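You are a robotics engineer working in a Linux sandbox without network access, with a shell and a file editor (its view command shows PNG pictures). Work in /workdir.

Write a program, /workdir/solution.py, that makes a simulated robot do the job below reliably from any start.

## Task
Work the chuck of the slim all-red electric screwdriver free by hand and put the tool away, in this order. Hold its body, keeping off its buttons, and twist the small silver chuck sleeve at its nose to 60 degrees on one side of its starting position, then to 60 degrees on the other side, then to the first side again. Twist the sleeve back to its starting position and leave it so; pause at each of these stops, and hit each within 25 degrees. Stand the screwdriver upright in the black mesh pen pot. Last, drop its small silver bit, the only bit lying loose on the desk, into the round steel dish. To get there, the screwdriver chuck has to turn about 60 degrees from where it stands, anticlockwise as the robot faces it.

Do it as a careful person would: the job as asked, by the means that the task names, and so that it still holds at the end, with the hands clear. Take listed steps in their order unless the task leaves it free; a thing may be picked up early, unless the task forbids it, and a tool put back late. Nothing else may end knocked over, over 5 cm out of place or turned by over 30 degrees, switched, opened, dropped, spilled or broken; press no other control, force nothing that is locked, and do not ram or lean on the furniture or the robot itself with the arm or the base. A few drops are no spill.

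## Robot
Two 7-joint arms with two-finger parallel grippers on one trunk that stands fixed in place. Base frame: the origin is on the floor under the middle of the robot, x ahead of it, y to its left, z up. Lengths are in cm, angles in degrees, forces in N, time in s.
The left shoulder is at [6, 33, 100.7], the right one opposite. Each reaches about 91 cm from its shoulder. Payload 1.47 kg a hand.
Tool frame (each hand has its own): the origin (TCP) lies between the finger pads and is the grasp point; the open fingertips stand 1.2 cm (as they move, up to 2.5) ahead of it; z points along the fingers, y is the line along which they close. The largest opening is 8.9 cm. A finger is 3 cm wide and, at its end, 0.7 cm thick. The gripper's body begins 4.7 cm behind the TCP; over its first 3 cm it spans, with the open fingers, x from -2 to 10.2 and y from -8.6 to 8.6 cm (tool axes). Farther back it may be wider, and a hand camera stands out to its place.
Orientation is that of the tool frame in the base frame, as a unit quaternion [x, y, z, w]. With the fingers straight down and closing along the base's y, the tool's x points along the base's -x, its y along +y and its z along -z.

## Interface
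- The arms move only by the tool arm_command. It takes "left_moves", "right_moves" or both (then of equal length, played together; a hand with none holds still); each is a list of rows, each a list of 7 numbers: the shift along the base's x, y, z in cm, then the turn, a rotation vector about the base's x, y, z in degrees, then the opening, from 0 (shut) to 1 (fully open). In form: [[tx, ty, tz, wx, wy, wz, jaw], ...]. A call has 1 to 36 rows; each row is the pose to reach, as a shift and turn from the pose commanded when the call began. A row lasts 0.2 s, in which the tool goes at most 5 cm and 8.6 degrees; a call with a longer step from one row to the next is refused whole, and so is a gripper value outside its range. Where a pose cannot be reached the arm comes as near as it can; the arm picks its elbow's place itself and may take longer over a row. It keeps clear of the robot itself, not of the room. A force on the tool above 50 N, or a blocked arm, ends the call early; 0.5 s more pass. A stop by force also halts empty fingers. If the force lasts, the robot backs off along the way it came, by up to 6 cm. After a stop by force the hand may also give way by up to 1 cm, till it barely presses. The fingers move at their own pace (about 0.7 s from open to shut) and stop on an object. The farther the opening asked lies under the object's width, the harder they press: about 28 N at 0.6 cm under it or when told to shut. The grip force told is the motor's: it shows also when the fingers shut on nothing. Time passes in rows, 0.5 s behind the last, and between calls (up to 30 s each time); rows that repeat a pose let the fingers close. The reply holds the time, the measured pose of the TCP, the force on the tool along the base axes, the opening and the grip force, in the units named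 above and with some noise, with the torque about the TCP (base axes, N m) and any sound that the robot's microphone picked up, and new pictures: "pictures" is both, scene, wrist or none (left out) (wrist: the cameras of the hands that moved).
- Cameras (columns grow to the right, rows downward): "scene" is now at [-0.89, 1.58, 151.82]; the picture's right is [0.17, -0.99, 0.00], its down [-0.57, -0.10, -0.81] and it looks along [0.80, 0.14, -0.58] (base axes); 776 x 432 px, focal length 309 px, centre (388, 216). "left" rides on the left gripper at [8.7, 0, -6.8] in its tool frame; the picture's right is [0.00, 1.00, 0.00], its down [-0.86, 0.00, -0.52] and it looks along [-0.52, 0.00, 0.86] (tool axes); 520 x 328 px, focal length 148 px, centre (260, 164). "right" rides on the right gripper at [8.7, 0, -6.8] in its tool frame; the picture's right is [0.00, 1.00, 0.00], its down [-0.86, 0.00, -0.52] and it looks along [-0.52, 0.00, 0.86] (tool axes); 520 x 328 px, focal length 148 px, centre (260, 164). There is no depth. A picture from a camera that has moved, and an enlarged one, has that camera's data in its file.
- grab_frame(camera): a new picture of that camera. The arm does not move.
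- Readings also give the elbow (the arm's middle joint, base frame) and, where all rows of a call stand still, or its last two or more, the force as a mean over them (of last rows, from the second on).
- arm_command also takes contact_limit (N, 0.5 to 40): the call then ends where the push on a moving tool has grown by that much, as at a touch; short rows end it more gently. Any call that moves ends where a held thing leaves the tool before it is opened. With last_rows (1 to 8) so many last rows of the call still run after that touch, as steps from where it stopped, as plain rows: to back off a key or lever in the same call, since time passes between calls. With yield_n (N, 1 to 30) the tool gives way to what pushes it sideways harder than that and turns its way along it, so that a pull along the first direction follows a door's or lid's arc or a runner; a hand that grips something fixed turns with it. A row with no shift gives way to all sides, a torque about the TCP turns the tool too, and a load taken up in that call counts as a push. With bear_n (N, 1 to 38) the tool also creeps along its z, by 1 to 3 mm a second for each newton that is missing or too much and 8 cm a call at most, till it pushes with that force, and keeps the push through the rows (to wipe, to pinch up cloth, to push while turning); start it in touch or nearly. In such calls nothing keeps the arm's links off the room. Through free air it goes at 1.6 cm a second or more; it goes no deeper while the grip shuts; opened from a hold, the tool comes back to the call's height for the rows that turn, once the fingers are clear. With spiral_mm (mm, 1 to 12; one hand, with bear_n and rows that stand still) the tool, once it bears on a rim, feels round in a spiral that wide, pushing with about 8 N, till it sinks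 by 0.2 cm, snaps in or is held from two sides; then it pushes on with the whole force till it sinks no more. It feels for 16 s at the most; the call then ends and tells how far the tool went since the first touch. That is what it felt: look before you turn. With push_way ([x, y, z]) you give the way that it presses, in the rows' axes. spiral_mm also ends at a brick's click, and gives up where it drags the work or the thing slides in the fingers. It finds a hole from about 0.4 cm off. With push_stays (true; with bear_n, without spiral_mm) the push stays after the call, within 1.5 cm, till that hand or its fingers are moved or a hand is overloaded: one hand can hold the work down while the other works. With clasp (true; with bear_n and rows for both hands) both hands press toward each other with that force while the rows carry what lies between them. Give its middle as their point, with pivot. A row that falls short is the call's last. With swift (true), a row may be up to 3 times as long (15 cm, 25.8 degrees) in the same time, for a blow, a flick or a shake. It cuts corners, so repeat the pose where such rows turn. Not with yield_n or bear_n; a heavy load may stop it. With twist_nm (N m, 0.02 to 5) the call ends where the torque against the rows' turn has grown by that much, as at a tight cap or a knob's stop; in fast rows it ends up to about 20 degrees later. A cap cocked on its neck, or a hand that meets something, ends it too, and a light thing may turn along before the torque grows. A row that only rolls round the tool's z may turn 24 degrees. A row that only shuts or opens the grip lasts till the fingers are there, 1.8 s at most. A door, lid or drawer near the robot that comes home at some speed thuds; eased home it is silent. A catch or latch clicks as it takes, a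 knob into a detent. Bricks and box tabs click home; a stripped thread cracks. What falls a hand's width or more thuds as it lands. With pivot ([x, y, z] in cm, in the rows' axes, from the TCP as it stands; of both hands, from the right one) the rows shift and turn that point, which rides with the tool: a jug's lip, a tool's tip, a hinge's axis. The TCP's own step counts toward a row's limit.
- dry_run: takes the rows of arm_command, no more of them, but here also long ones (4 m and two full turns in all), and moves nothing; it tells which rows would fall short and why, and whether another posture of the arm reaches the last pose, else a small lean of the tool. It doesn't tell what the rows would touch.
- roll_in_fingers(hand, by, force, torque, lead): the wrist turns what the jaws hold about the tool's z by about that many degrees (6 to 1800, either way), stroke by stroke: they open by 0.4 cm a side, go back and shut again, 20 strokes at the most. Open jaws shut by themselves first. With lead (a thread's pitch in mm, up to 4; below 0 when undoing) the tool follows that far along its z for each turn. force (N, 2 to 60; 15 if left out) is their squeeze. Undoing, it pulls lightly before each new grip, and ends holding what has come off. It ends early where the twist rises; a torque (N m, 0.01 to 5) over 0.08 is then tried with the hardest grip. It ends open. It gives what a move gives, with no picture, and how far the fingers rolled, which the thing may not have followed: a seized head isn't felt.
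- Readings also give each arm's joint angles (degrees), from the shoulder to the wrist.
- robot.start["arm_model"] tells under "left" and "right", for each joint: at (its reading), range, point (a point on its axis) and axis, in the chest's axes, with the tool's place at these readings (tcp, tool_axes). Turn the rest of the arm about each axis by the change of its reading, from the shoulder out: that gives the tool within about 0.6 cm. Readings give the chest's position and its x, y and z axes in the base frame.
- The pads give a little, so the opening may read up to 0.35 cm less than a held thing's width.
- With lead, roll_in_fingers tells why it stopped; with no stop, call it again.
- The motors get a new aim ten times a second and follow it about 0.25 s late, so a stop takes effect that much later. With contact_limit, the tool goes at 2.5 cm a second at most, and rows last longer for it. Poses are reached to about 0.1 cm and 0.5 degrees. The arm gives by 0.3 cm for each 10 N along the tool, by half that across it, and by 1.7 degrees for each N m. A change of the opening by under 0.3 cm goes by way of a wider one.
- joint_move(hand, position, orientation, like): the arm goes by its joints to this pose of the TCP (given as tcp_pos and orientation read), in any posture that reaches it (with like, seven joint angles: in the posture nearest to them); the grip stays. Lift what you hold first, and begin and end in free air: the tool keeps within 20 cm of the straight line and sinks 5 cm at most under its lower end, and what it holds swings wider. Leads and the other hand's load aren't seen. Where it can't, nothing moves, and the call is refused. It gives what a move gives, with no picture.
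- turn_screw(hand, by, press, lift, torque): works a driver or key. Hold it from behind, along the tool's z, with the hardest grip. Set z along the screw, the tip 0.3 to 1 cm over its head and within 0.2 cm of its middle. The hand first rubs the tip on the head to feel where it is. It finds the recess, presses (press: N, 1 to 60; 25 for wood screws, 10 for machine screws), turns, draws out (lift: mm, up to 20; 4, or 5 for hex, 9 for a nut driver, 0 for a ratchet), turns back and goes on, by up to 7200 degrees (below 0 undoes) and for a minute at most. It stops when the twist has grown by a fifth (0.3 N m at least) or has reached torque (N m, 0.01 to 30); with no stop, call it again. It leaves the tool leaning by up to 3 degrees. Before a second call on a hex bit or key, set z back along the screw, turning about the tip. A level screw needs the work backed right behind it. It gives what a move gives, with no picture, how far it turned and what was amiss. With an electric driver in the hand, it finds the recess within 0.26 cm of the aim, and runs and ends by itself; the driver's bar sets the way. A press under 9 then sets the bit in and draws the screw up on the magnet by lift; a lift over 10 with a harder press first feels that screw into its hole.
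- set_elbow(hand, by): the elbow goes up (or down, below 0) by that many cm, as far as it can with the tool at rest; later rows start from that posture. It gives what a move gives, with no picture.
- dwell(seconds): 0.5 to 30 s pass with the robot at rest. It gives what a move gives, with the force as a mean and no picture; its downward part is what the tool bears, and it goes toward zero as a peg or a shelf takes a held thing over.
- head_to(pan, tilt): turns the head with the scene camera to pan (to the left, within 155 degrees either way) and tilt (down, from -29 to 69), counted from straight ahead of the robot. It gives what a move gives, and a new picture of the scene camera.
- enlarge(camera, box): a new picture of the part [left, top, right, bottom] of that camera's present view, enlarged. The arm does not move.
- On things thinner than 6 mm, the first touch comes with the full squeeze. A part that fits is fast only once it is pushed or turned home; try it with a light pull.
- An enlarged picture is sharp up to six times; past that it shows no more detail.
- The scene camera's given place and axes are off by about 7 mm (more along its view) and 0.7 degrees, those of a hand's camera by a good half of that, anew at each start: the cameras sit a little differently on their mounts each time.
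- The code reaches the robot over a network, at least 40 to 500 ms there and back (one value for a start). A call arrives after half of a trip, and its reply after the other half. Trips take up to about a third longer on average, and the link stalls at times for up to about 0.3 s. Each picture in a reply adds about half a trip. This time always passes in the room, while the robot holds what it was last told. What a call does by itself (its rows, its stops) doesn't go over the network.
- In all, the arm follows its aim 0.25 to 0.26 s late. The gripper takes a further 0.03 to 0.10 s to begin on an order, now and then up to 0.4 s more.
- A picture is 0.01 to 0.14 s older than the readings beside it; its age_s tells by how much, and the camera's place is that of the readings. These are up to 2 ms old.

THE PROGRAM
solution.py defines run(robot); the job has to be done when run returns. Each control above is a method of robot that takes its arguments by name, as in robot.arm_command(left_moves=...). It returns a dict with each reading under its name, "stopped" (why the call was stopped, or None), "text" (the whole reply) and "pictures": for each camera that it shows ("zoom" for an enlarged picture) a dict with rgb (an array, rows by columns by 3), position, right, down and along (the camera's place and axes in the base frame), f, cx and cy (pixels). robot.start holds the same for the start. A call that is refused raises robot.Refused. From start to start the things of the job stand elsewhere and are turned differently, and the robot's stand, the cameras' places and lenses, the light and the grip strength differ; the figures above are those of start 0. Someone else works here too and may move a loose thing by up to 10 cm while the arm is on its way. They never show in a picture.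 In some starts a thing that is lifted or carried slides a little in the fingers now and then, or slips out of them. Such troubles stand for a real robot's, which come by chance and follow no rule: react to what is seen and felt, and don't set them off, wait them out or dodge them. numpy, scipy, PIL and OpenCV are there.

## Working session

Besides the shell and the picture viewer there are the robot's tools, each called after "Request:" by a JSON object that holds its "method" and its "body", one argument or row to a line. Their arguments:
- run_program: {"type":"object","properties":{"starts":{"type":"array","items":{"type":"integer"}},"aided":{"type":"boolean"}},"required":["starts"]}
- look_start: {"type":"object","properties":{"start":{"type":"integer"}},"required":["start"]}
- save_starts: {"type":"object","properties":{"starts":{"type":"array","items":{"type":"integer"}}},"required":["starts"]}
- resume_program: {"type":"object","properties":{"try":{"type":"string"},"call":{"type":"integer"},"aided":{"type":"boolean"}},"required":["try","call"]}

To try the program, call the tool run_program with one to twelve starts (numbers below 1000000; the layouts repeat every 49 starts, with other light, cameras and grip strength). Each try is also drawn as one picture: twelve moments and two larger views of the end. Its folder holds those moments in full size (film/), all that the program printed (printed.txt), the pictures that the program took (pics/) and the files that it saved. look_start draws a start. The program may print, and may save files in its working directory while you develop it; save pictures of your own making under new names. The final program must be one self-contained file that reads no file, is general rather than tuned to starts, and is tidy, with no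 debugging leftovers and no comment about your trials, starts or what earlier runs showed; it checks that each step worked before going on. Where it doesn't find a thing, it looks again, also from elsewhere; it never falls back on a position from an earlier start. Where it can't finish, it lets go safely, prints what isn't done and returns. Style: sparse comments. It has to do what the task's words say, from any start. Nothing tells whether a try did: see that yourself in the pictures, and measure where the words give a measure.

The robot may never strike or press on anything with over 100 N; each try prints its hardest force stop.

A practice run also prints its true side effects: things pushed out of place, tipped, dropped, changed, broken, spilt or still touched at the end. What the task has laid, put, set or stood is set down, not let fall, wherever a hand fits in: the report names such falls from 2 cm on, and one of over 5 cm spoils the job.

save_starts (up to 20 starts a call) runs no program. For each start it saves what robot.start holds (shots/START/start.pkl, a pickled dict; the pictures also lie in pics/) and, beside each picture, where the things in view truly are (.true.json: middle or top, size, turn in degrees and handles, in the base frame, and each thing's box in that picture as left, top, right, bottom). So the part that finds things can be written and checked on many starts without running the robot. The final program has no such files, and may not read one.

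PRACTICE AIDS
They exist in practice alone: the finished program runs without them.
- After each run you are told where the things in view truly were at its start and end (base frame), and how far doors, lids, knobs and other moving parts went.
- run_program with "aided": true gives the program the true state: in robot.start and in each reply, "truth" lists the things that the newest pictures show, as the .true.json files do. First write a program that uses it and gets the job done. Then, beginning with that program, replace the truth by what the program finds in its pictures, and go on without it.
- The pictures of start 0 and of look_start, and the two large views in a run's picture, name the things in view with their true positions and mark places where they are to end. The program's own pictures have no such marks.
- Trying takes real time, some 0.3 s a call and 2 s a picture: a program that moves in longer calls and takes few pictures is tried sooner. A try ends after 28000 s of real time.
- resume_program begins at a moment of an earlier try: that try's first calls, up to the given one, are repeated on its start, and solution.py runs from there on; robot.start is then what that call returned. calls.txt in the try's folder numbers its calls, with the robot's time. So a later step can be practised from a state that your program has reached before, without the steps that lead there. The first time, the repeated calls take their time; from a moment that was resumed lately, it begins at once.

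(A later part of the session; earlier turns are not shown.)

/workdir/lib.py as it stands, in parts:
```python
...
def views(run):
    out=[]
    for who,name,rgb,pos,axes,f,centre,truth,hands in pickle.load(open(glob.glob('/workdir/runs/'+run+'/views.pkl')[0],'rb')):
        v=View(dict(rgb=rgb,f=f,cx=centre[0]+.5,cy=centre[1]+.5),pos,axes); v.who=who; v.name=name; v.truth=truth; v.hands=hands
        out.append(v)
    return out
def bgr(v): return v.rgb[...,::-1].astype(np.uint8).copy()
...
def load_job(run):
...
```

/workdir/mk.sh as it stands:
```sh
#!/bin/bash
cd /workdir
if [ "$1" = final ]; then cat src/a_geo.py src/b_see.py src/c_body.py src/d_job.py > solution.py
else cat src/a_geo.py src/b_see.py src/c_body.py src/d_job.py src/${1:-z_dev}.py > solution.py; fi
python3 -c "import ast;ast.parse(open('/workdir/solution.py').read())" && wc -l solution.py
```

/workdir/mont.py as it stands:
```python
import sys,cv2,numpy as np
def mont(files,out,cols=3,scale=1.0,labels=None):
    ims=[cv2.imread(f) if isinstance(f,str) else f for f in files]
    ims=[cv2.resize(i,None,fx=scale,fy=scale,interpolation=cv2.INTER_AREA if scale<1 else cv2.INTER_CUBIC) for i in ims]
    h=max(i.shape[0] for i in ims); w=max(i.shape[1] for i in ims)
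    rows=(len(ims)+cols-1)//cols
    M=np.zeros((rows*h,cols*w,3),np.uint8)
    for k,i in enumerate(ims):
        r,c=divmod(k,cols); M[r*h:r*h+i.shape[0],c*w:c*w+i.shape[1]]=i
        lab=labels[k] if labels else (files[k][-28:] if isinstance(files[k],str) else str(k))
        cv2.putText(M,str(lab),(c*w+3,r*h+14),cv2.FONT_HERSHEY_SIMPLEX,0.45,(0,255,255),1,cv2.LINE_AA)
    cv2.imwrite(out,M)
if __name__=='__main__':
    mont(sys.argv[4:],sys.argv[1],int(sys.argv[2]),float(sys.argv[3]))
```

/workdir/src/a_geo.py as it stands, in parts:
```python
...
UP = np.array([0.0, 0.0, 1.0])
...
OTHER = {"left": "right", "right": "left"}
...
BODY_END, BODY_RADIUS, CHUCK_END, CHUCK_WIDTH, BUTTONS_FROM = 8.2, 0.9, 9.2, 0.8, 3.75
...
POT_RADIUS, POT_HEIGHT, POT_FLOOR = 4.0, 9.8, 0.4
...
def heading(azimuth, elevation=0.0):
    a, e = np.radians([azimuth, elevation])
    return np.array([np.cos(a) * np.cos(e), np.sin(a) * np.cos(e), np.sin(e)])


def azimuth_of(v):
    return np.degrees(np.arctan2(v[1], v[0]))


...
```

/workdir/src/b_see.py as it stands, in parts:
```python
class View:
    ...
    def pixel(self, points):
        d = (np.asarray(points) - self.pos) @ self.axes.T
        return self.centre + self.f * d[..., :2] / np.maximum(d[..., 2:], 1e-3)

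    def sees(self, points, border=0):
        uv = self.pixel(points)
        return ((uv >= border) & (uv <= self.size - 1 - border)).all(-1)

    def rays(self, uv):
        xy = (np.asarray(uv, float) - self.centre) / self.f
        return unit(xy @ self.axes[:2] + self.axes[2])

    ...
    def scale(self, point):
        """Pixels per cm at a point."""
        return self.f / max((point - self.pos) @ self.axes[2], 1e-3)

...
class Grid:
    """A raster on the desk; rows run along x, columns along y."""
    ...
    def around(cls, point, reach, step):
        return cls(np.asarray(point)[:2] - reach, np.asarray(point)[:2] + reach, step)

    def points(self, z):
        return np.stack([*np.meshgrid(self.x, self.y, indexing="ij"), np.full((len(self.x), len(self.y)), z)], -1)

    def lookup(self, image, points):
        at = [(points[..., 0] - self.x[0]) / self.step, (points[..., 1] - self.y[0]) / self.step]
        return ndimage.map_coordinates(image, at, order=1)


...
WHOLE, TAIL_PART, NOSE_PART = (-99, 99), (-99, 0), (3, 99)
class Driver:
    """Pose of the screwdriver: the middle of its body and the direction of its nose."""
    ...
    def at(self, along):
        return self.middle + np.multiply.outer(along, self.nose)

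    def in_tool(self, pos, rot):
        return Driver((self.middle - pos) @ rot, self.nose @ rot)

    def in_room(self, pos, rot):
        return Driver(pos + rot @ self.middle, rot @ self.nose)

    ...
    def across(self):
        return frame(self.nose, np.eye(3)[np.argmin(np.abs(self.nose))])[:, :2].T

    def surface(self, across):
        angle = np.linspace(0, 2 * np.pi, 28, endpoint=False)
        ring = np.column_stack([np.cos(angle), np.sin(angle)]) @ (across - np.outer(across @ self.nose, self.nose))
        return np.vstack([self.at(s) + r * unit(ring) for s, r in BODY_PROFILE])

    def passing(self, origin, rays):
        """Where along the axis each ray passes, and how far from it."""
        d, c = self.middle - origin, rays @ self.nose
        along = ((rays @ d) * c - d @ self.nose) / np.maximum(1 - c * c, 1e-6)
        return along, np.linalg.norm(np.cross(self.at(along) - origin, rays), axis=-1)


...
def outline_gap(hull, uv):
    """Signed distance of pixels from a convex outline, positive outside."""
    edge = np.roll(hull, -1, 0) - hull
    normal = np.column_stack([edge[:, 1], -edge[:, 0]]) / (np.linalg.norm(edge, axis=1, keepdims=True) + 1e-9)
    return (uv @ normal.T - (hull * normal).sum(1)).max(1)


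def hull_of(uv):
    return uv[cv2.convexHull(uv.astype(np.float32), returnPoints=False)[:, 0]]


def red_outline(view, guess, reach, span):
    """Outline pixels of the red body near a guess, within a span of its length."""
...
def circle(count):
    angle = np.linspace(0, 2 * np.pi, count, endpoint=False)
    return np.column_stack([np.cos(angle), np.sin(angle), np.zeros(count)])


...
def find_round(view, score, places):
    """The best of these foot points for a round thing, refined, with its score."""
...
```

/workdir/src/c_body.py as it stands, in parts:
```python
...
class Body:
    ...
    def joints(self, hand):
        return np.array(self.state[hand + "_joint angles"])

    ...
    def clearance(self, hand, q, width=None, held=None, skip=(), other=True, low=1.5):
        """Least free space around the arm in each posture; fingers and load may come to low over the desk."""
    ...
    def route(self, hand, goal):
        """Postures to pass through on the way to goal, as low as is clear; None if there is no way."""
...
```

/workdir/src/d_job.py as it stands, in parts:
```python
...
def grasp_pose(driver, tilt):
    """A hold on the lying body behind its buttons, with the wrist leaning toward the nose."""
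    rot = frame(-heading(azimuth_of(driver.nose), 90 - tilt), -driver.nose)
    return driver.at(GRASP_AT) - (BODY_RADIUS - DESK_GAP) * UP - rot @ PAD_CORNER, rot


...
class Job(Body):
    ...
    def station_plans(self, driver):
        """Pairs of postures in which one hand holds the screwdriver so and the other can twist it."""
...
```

View /workdir/v/a.png

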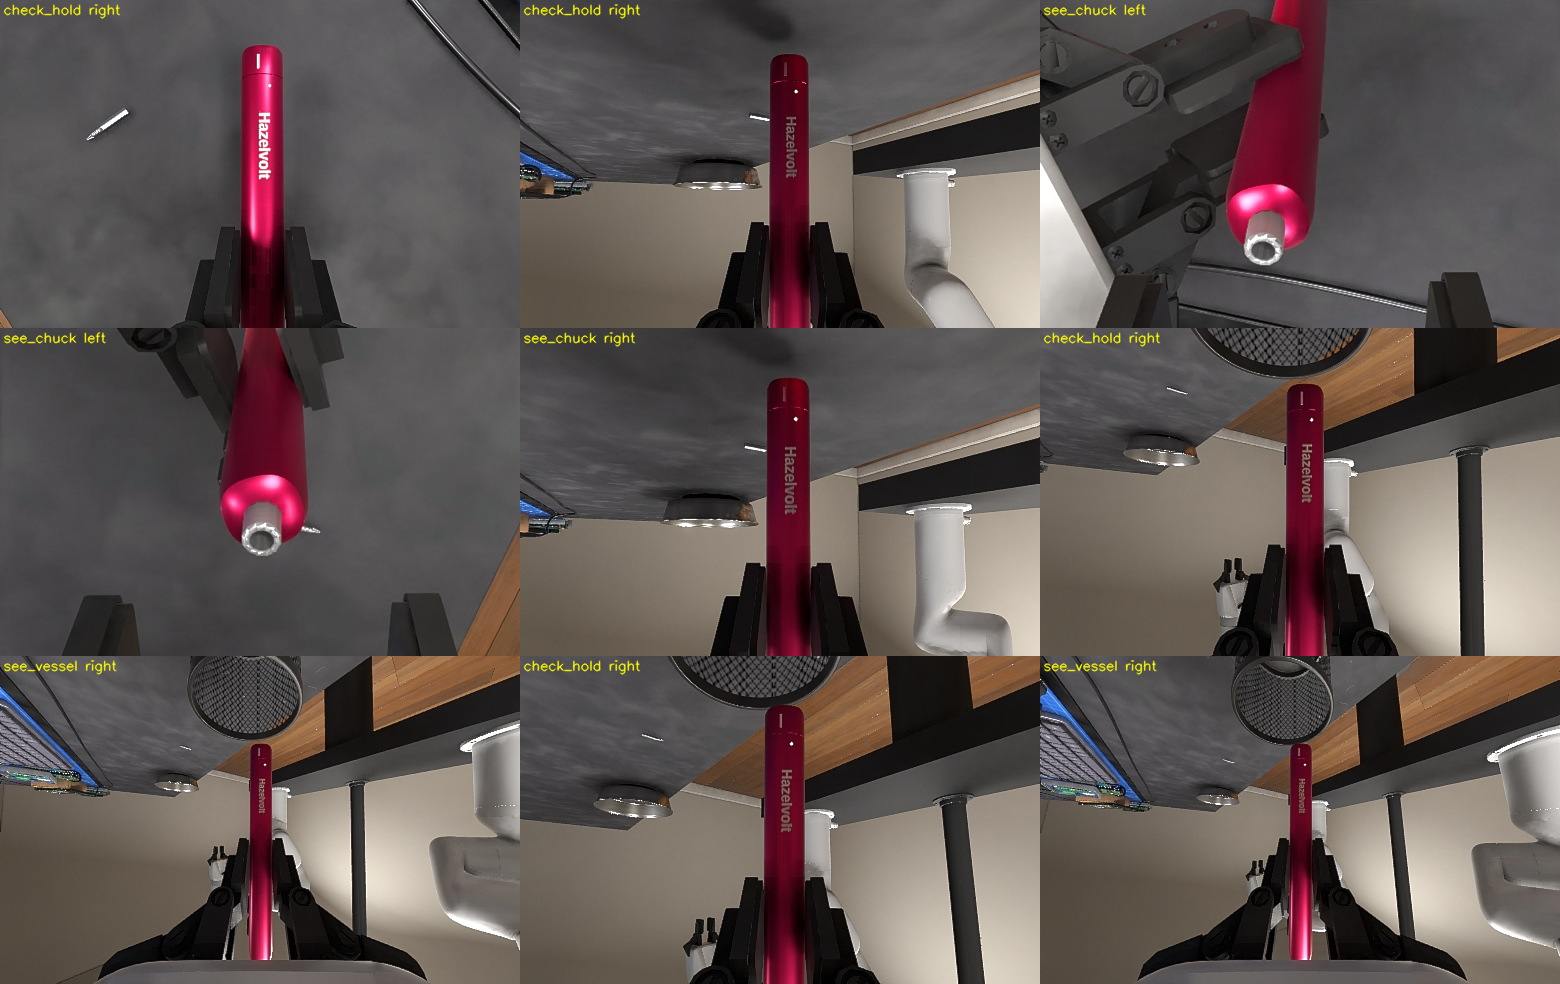

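View /workdir/runs/011_start1/film.png

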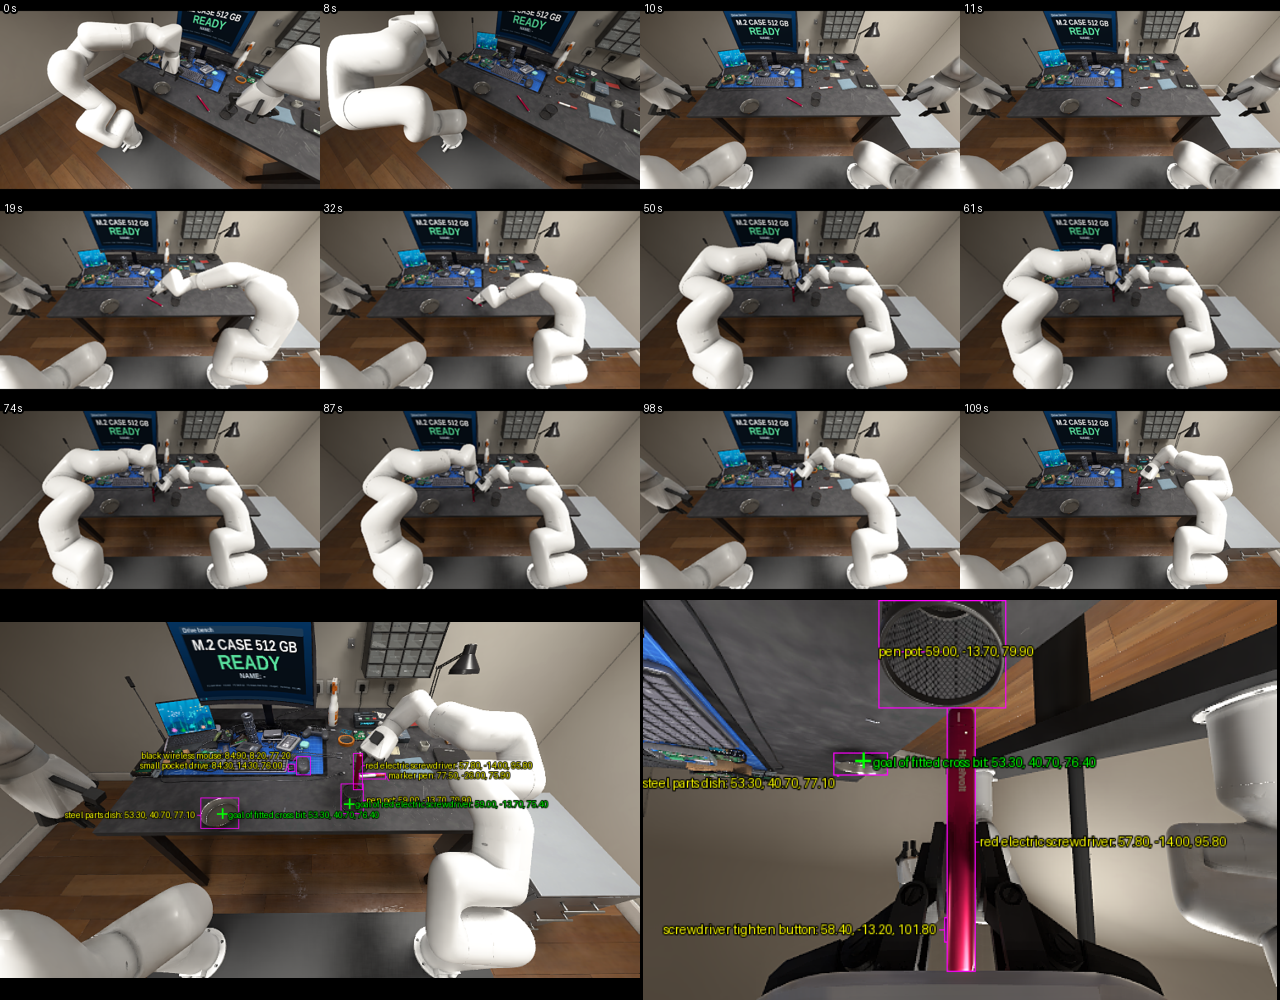

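```bash
cd /workdir && cat > src/x3.py <<'EOF'


np.set_printoptions(precision=3, suppress=True, linewidth=200)
def run(robot):
    def show(tag, r):
        t = {x["name"]: x for x in r.get("truth") or []}
        print(tag, "w", r["left_width"], r["right_width"], "gf", r["left_gripper_force"], r["right_gripper_force"], "ML", r["left_moment"], "MR", r["right_moment"], "FL", r["left_force"], t.get("screwdriver chuck", {}).get("now"), r.get("stopped"))
    r = robot.dwell(seconds=2); show("rest", r)
    axis = -Rotation.from_quat(r["left_orientation"]).as_matrix()[:, 2]
    for k in range(4):
        a = robot.enlarge(camera="right", box=[160, 60, 360, 186])
        b = robot.enlarge(camera="left", box=[200, 160, 320, 236])
        print({x["name"]: x.get("now") for x in b.get("truth")})
        r = robot.arm_command(left_moves=[[0, 0, 0, *(axis * 5 * (i + 1)), 0.0] for i in range(4)]); show("turned", r)
        r = robot.dwell(seconds=2); show("rest", r)
    print(r["text"])
EOF
./mk.sh x3
```

```text
1107 solution.py
```

Request:
{"method": "resume_program", "body": {
  "try": "011_start1",
  "call": 59,
  "aided": true
}}

```text
start 1: the program ran to its end; ended at 85 s after 17 calls; force stops 0; side effects: screwdriver is still touched; chuck is still touched; picture: runs/012_start1/film.png
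truly, at the start (base frame, cm): red electric screwdriver middle [60.0, 4.8, 75.9], turned -126.0 degrees; pen pot top [59.0, -13.7, 75.4], turned 6.0 degrees; dish top [53.3, 40.7, 76.4], turned 57.0 degrees; steel parts dish middle [53.3, 40.7, 77.1], turned 57.0 degrees; pen pot middle [59.0, -13.7, 79.9], turned 6.0 degrees; drive adapter cable middle [75.7, 38.3, 75.5]; keyboard space key middle [81.5, 34.3, 77.1], slid to -0.0 (shut 0.0, open 0.3)
truly, at the end (base frame, cm): red electric screwdriver middle [60.0, 5.0, 84.3], turned 134.0 degrees; screwdriver chuck middle [59.9, 5.0, 93.0], turned to 79.6 degrees (shut 0.0, open 360.0); pen pot top [59.0, -13.7, 75.4], turned 6.0 degrees; fitted cross bit middle [56.6, 15.0, 75.2], turned -90.0 degrees; dish top [53.3, 40.7, 76.4], turned 57.0 degrees; screwdriver loosen button middle [60.8, 5.5, 88.7], slid to -0.0 (shut 0.0, open 0.1); screwdriver tighten button middle [60.7, 5.5, 90.3], slid to -0.0 (shut 0.0, open 0.1); pen pot middle [59.0, -13.7, 79.9], turned 6.0 degrees; black adapter plug middle [79.5, -10.6, 75.4], turned -160.0 degrees; black wireless mouse middle [84.9, 8.2, 77.2], turned -86.0 degrees; small pocket drive middle [84.3, 14.3, 76.0], turned -77.0 degrees; keyboard down arrow key middle [81.4, 19.7, 77.1], slid to -0.0 (shut 0.0, open 0.3); keyboard left arrow key middle [81.4, 21.6, 77.1], slid to -0.0 (shut 0.0, open 0.3); keyboard second control key middle [81.4, 23.6, 77.1], slid to -0.0 (shut 0.0, open 0.3); keyboard second shift key middle [83.3, 22.3, 77.2], slid to -0.0 (shut 0.0, open 0.3); keyboard enter key middle [85.2, 20.9, 77.4], slid to -0.0 (shut 0.0, open 0.3)
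truly, parts that move: keyboard space key slides from 0 (shut) to 3 (open) mm: -0 at the start, -0 to -0 on the way, -0 at the end; keyboard second shift key slides from 0 (shut) to 3 (open) mm: -0 at the start, -0 to -0 on the way, -0 at the end; keyboard enter key slides from 0 (shut) to 3 (open) mm: -0 at the start, -0 to -0 on the way, -0 at the end; keyboard backslash key slides from 0 (shut) to 3 (open) mm: -0 at the start, -0 to -0 on the way, -0 at the end; keyboard backspace key slides from 0 (shut) to 3 (open) mm: -0 at the start, -0 to -0 on the way, -0 at the end; screwdriver chuck turns from 0 (shut) to 360 (open) degrees: -0.3 at the start, -0.3 to 79.6 on the way, 79.6 at the end; keyboard right arrow key slides from 0 (shut) to 3 (open) mm: -0 at the start, -0 to -0 on the way, -0 at the end; keyboard down arrow key slides from 0 (shut) to 3 (open) mm: -0 at the start, -0 to -0 on the way, -0 at the end
, 'keyboard second shift key': -0.0, 'keyboard enter key': -0.0, 'keyboard backslash key': -0.0, 'square desk switch': None, 'keyboard backspace key': -0.0, 'marker pen': None, 'inner grey cable': None}
turned w 0.8 1.78 gf 26.8 27.2 ML [-0.02, 0.04, -0.02] MR [-0.13, 0.0, -0.02] FL [-0.8, -1.4, 0.6] 39.8 None
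rest w 0.8 1.78 gf 27.1 26.5 ML [-0.08, 0.06, 0.01] MR [-0.12, -0.01, -0.05] FL [-0.3, -3.2, -0.5] 39.7 None
{'red electric screwdriver': None, 'screwdriver chuck': 39.7, 'pen pot': None, 'fitted cross bit': None, 'dish': None, 'screwdriver loosen button': -0.0, 'screwdriver tighten button': -0.0, 'black adapter plug': None, 'black wireless mouse': None, 'small pocket drive': None, 'keyboard second shift key': -0.0, 'keyboard enter key': -0.0, 'keyboard backslash key': -0.0, 'square desk switch': None, 'keyboard backspace key': -0.0}
turned w 0.8 1.78 gf 26.9 26.7 ML [0.05, 0.0, 0.0] MR [-0.05, 0.04, -0.05] FL [-1.0, -0.3, 0.6] 59.6 None
rest w 0.8 1.78 gf 27.7 26.5 ML [0.03, -0.07, -0.01] MR [0.02, 0.04, 0.02] FL [-0.7, 0.1, 0.2] 59.5 None
{'red electric screwdriver': None, 'screwdriver chuck': 59.5, 'pen pot': None, 'fitted cross bit': None, 'dish': None, 'screwdriver loosen button': -0.0, 'screwdriver tighten button': -0.0, 'black adapter plug': None, 'black wireless mouse': None, 'small pocket drive': None, 'keyboard second shift key': -0.0, 'keyboard enter key': -0.0, 'keyboard backslash key': -0.0, 'square desk switch': None, 'keyboard backspace key': -0.0}
turned w 0.8 1.78 gf 27.0 27.1 ML [-0.06, -0.01, 0.0] MR [-0.04, -0.11, 0.01] FL [-0.1, 0.1, -0.3] 79.6 None
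rest w 0.8 1.78 gf 27.3 26.7 ML [0.01, 0.02, 0.01] MR [0.03, -0.13, 0.05] FL [0.7, -0.3, -0.1] 79.6 None
time: 84.7
left_tcp_pos: [59.96, 5.05, 95.39]
left_orientation: [0.938, -0.346, 0.014, 0.008]
left_force: [0.7, -0.3, -0.1]
left_mean force: [1.09, 0.23, 0.05]
left_moment: [0.01, 0.02, 0.01]
left_width: 0.8
left_gripper_force: 27.3
left_joint angles: [34.8, 26.5, -9.9, 84.4, 5.6, 67.8, -16.6]
left_elbow: [21.08, 23.56, 124.52]
right_tcp_pos: [61.03, 3.19, 86.08]
right_orientation: [0.769, -0.442, -0.4, -0.232]
right_force: [-1.7, 0.3, -1.0]
right_mean force: [-1.3, -0.12, -0.27]
right_moment: [0.03, -0.13, 0.05]
right_width: 1.78
right_gripper_force: 26.7
right_joint angles: [7.8, 56.3, 15.8, 64.0, 41.4, 78.7, 62.9]
right_elbow: [32.58, -27.68, 112.88]
chest position: [0.01, -0.0, 100.72]
chest axes: [[1.0, 0.0, 0.0], [0.0, 1.0, 0.0], [0.0, 0.0, 1.0]]
head pan, tilt: [-0.6, 49.6]
```

```bash
cd /workdir && cat > t_s.py <<'EOF'
exec(open('/workdir/lib.py').read())
j=load_job(sys.argv[1])
print(j.holder,j.obstacles)
holder,twister=j.holder,OTHER[j.holder]
for spot in ([60,0,75],[63,5,75],[66,10,75]):
  for lean in (0,25):
    spot=np.array(spot,float)
    nose = heading(azimuth_of(j.arms[twister].shoulder - spot), 90 - lean)
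    d=Driver(spot+UP+BODY_END*nose,nose)
    t=time.time(); P=j.station_plans(d); print(spot,lean,len(P),min([p[0] for p in P],default=None),time.time()-t, j.grid.lookup(j.room,spot[None]))
    if P:
        q=min(P,key=lambda p:p[0])[1]; t=time.time(); print(q,j.route(holder,q),time.time()-t)
print(j.joints(holder), j.clearance(holder,j.joints(holder)))
EOF
./mk.sh
```

```text
1172 solution.py
```

Request:
{"method": "run_program", "body": {
  "starts": [0],
  "aided": true
}}

```text
start 0: the program ran to its end; ended at 138 s after 94 calls; force stops 0; side effects: screwdriver is still touched; picture: runs/013_start0/film.png
truly, at the start (base frame, cm): red electric screwdriver middle [66.1, 2.0, 75.9], turned -159.0 degrees; pen pot top [72.8, -17.4, 75.4], turned -84.0 degrees; dish top [67.5, 31.9, 76.4], turned -133.0 degrees; pen pot middle [72.8, -17.4, 79.9], turned -84.0 degrees; steel parts dish middle [67.5, 31.9, 77.1], turned -133.0 degrees
truly, at the end (base frame, cm): red electric screwdriver middle [64.6, 5.1, 84.4], turned 168.0 degrees; pen pot top [72.8, -17.4, 75.4], turned -84.0 degrees; fitted cross bit middle [61.6, 15.0, 75.2], turned -90.0 degrees; dish top [67.5, 31.9, 76.4], turned -133.0 degrees; screwdriver tighten button middle [64.3, 4.2, 90.4], slid to -0.0 (shut 0.0, open 0.1); pen pot middle [72.8, -17.4, 79.9], turned -84.0 degrees; keyboard right arrow key middle [86.4, 17.8, 77.1], slid to -0.0 (shut 0.0, open 0.3); steel parts dish middle [67.5, 31.9, 77.1], turned -133.0 degrees; black wireless mouse middle [89.9, 8.2, 77.2], turned -86.0 degrees; black adapter plug middle [84.5, -10.6, 75.4], turned -160.0 degrees; keyboard down arrow key middle [86.4, 19.7, 77.1], slid to -0.0 (shut 0.0, open 0.3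); small pocket drive middle [89.3, 14.3, 76.0], turned -77.0 degrees; keyboard left arrow key middle [86.4, 21.6, 77.1], slid to -0.0 (shut 0.0, open 0.3); keyboard second control key middle [86.4, 23.5, 77.1], slid to -0.0 (shut 0.0, open 0.3); keyboard second shift key middle [88.3, 22.3, 77.2], slid to -0.0 (shut 0.0, open 0.3); keyboard fn key middle [86.5, 25.5, 77.1], slid to -0.0 (shut 0.0, open 0.3)
truly, parts that move: screwdriver chuck turns from 0 (shut) to 360 (open) degrees: 0 at the start, 0 to 0 on the way, 0 at the end; screwdriver tighten button slides from 0 (shut) to 1 (open) mm: -0 at the start, -0 to -0 on the way, -0 at the end; screwdriver loosen button slides from 0 (shut) to 1 (open) mm: -0 at the start, -0 to -0 on the way, -0 at the end; keyboard second shift key slides from 0 (shut) to 3 (open) mm: -0 at the start, -0 to -0 on the way, -0 at the end; keyboard enter key slides from 0 (shut) to 3 (open) mm: -0 at the start, -0 to -0 on the way, -0 at the end; keyboard right arrow key slides from 0 (shut) to 3 (open) mm: -0 at the start, -0 to -0 on the way, -0 at the end; mouse menu button slides from 0 (shut) to 1 (open) mm: -0 at the start, -0 to -0 on the way, -0 at the end; mouse main button slides from 0 (shut) to 1 (open) mm: -0 at the start, -0 to -0 on the way, -0 at the end
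6 t=7 see_driver scene mid [1.02 0.1  0.  ] nose [-0.  0.  0.] chuck [1.   0.07 0.  ]
10 t=9 see pot scene [ 1.37 -0.1 ]
12 t=9 see dish scene [1.08 0.54]
12 t=9 DONE survey None cpu 2.93
14 t=9 see_driver scene mid [1.6  0.23 0.  ] nose [-0.  0.  0.] chuck [1.58 0.21 0.  ]
20 t=20 see_driver right mid [0.02 0.06 0.24] nose [-0.01  0.01 -0.  ] chuck [-0.02  0.08  0.24]
21 t=20 see pot scene None
26 t=25 see_tail mid [ 0.18 -0.03  0.24] nose [-0.01  0.01 -0.  ] chuck [0.14 0.   0.24]
28 t=27 see_tail mid [0.04 0.   0.24] nose [-0.01  0.01 -0.  ] chuck [0.   0.02 0.24]
30 t=31 touch level 74.99 seen 75.24
34 t=35 hold moved 0.85
34 t=35 hold w=1.80 mid [ 0.2   0.23 -0.39] nose [-0.01  0.01 -0.05] chuck [0.15 0.11 2.19]
34 t=35 DONE pick_driver right cpu 0.85
37 t=42 station 0 5.29 [ 44.73  32.87  -5.56 103.2  -97.77  31.56 -54.34] [ 25.39  41.04  -0.    51.09   0.01  87.87 -94.62]
38 t=42 hold moved 0.17
38 t=42 hold w=1.80 mid [ 0.42 -0.06 -0.21] nose [0.93 0.36 1.  ] chuck [ 7.01  6.16 17.09]
46 t=54 see_chuck mid [-0.07 -0.02  0.2 ] nose [ 0.01 -0.   -0.  ] chuck [-0.01 -0.03  0.2 ]
55 t=68 rolled 1.8 [-0.8 -1.2 -0.6] [0.03 0.01 0.01] 0.8 [-0.1  0.6  0.3] [ 0.06 -0.03 -0.01]
56 t=71 stop 59.84
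57 t=75 rolled 1.8 [ 0.5 -2.4 -2.1] [ 0.09  0.05 -0.01] 0.8 [-0.1  0.6  0.9] [0.06 0.01 0.02]
58 t=78 stop -59.99
59 t=83 rolled 1.8 [ 0.4 -0.4 -2.1] [ 0.07 -0.02 -0.01] 0.8 [0.2 0.7 0.2] [0.   0.05 0.  ]
60 t=85 stop 59.88
61 t=88 rolled 1.8 [ 0.1  0.1 -1. ] [-0.05  0.03  0.03] 0.8 [ 0.   0.  -0.3] [ 0.03 -0.01  0.  ]
62 t=91 stop 0.29
66 t=98 DONE twist_chuck right cpu 0.72
67 t=98 see pot scene None
68 t=98 see pot scene None
70 t=100 see pot scene None
72 t=103 see pot scene None
75 t=105 see pot scene None
77 t=109 see pot scene None
79 t=112 see pot left None
82 t=118 see pot scene None
84 t=121 see pot scene None
86 t=124 see pot left None
89 t=128 see pot scene None
91 t=132 see pot scene None
93 t=135 see pot left None
Traceback (most recent call last):
  File "solution.py", line 1161, in run
    step()
    ~~~~^^
  File "solution.py", line 1065, in stand_in_pot
    pot = self.find_vessel("pot")
  File "solution.py", line 815, in find_vessel
    return self.search(name, lambda camera: self.see_vessel(name, camera, near, 60), near)
           ~~~~~~~~~~~^^^^^^^^^^^^^^^^^^^^^^^^^^^^^^^^^^^^^^^^^^^^^^^^^^^^^^^^^^^^^^^^^^^^
  File "solution.py", line 789, in search
    raise Setback(f"the {what} was not found")
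<run_path>.Setback: the pot was not found
```

```bash
cd /workdir && python3 t_s.py '013*'
```

```text
right {'pot': (array([ 74.17, -17.5 ,  75.  ]), 4.3, 9.8), 'dish': (array([68.59, 32.44, 75.  ]), 7.7, 4.2)}
[60.  0. 75.] 0 121 3.0376850870076977 0.05996370315551758 [7.]
[ 51.35  33.88  -3.98 100.92 -68.66  57.2  -55.23] [[ 51.35  33.88  -3.98 100.92 -68.66  57.2  -55.23]] 0.009945392608642578
[60.  0. 75.] 25 70 3.3765103921827375 0.05493044853210449 [7.]
[  12.31   37.6     1.33  102.32 -101.73  -36.81 -150.49] [[  45.14   29.39   -6.02  103.89  -93.08   31.45  -59.85]
 [  15.16   33.8    -1.73   99.29 -108.31  -39.61 -140.24]
 [  12.31   37.6     1.33  102.32 -101.73  -36.81 -150.49]] 0.04566025733947754
[63.  5. 75.] 0 100 2.6793835777185273 0.05753588676452637 [10.]
[ 45.81  31.31  -6.29 105.44 -95.09  30.22 -55.57] [[ 45.81  31.31  -6.29 105.44 -95.09  30.22 -55.57]] 0.009727239608764648
[63.  5. 75.] 25 38 3.37335103711874 0.053900957107543945 [10.]
[  17.83   45.37   -0.88   88.59 -103.18  -37.83 -143.29] [[  45.15   29.46   -6.03  103.87  -93.17   31.45  -59.74]
 [  20.54   41.97   -4.24   85.76 -108.38  -40.82 -134.27]
 [  17.83   45.37   -0.88   88.59 -103.18  -37.83 -143.29]] 0.04489636421203613
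[66. 10. 75.] 0 95 2.724683126515182 0.057760000228881836 [13.]
[ 46.4   40.16  -5.24  91.92 -85.66  31.52 -64.86] [[ 45.08  28.83  -5.96 103.97 -92.4   31.47 -60.74]
 [ 45.59  35.94  -4.01  92.8  -81.37  32.52 -70.87]
 [ 46.4   40.16  -5.24  91.92 -85.66  31.52 -64.86]] 0.0449061393737793
[66. 10. 75.] 25 38 3.696833357180478 0.05187082290649414 [13.]
[  21.54   55.7    -1.48   68.9  -109.77  -39.38 -130.6 ] [[  45.15   29.53   -6.04  103.86  -93.26   31.45  -59.62]
 [  23.89   52.81   -5.09   66.07 -112.95  -42.82 -123.11]
 [  21.54   55.7    -1.48   68.9  -109.77  -39.38 -130.6 ]] 0.0516357421875
[ 45.5  33.   -6.4 103.1 -97.1  31.5 -54.5] [1.4]
```

```bash
cd /workdir && python3 - <<'EOF'
exec(open('/workdir/lib.py').read())
ims=[];lab=[]
for run,c in (('013*',[72.8,-17.4,75]),('011*',[59,-13.7,75])):
  c=np.array(c)
  for v in views(run):
    if v.name!='scene' and v.sees(c+POT_HEIGHT*UP,20) and v.who[-1] in('see_vessel','see_driver'):
        p,s=find_round(v,pot_score,Grid.around(c,3,0.3).points(75).reshape(-1,3))
        im=bgr(v)
        for z in (0.4,POT_HEIGHT-.35):
            for uv in v.pixel(c+z*UP+(POT_RADIUS-.08)*circle(24)): cv2.circle(im,tuple(np.round(uv).astype(int)),1,(0,255,0),-1)
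        ims.append(im); lab.append('%s %.2f'%(None if p is None else (p-c)[:2],s))
mont(ims[:9],'v/a.png',3,1,lab)
EOF
```

```text
(no output)
```

View /workdir/v/a.png

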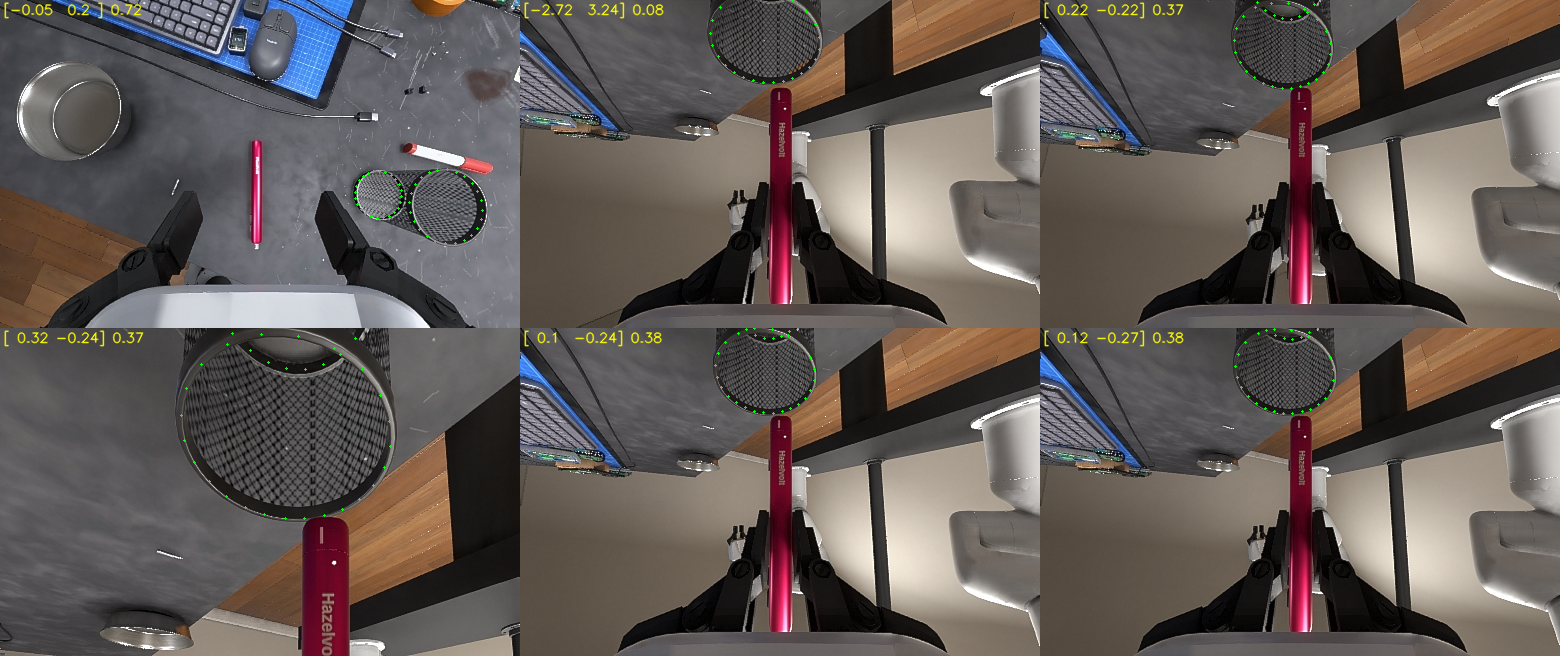

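```bash
cd /workdir && cat > t_h.py <<'EOF'
exec(open('/workdir/lib.py').read())
d0=Driver([0,0,0],[1,0,0]); held=d0.in_tool(*grasp_pose(d0,35)); print(held.middle,held.nose)
ims=[]
for run in sys.argv[1:]:
  for v in views(run):
    if v.who[-1]=='check_hold':
        pos,rot,w=v.hands[v.name]; g=held.in_room(pos,rot)
        uv=red_outline(v,g,2,TAIL_PART); gap=outline_gap(hull_of(v.pixel(g.surface(g.across()))),uv)+.5
        al,_=g.passing(v.pos,v.rays(uv)); left=uv[:,0]<v.pixel(g.at(al))[:,0]
        print(run,'scale %.1f'%v.scale(g.middle),[ '%.1f/%.1f'%(np.median(gap[m&left]),np.median(gap[m&~left])) for a in (-7.5,-6,-4.5,-3,-1.5) for m in [(al>a)&(al<a+1.5)]], 'end %.1f'%np.median(gap[al<-8]))
        im=bgr(v); 
        for p in uv: im[int(p[1]),int(p[0])]=(0,255,0)
        ims.append(cv2.resize(im[:,190:330],None,fx=2,fy=2,interpolation=cv2.INTER_NEAREST))
mont(ims[:5],'v/a.png',5,1)
EOF
python3 t_h.py '011*' '013*'
```

```text
[0.34 0.   2.82] [-0.82  0.   -0.57]
011* scale 23.9 ['-0.0/0.0', '0.8/-0.2', '0.7/-0.3', '0.5/0.4', '0.3/0.3'] end 1.9
011* scale 22.1 ['-0.5/-0.4', '-0.7/-0.5', '0.2/nan', '0.0/nan', '-0.1/nan'] end 1.4
011* scale 21.1 ['-0.4/0.3', '-0.5/0.1', '-0.7/0.0', '-0.8/nan', '0.0/2.1'] end 1.4
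011* scale 22.5 ['-0.2/-0.3', '-0.4/0.5', '-0.5/0.3', '-0.7/0.2', '-0.8/nan'] end 2.4
011* scale 22.5 ['-0.2/-0.3', '-0.4/0.5', '-0.5/0.4', '-0.7/nan', '-0.8/nan'] end 2.1
011* scale 22.5 ['-0.2/-0.3', '-0.4/0.5', '-0.5/0.3', '-0.7/0.3', '-0.8/nan'] end 2.1
013* scale 22.8 ['-0.3/0.1', '-0.5/0.1', '0.2/nan', '0.0/nan', '0.7/nan'] end 4.4
013* scale 22.5 ['-0.2/0.4', '-0.3/0.3', '-0.5/-0.7', 'nan/-0.8', 'nan/-0.9'] end 3.4
numpy/_core/fromnumeric.py:3860: RuntimeWarning: Mean of empty slice.
  return _methods._mean(a, axis=axis, dtype=dtype,
numpy/_core/_methods.py:144: RuntimeWarning: invalid value encountered in scalar divide
  ret = ret.dtype.type(ret / rcount)
```

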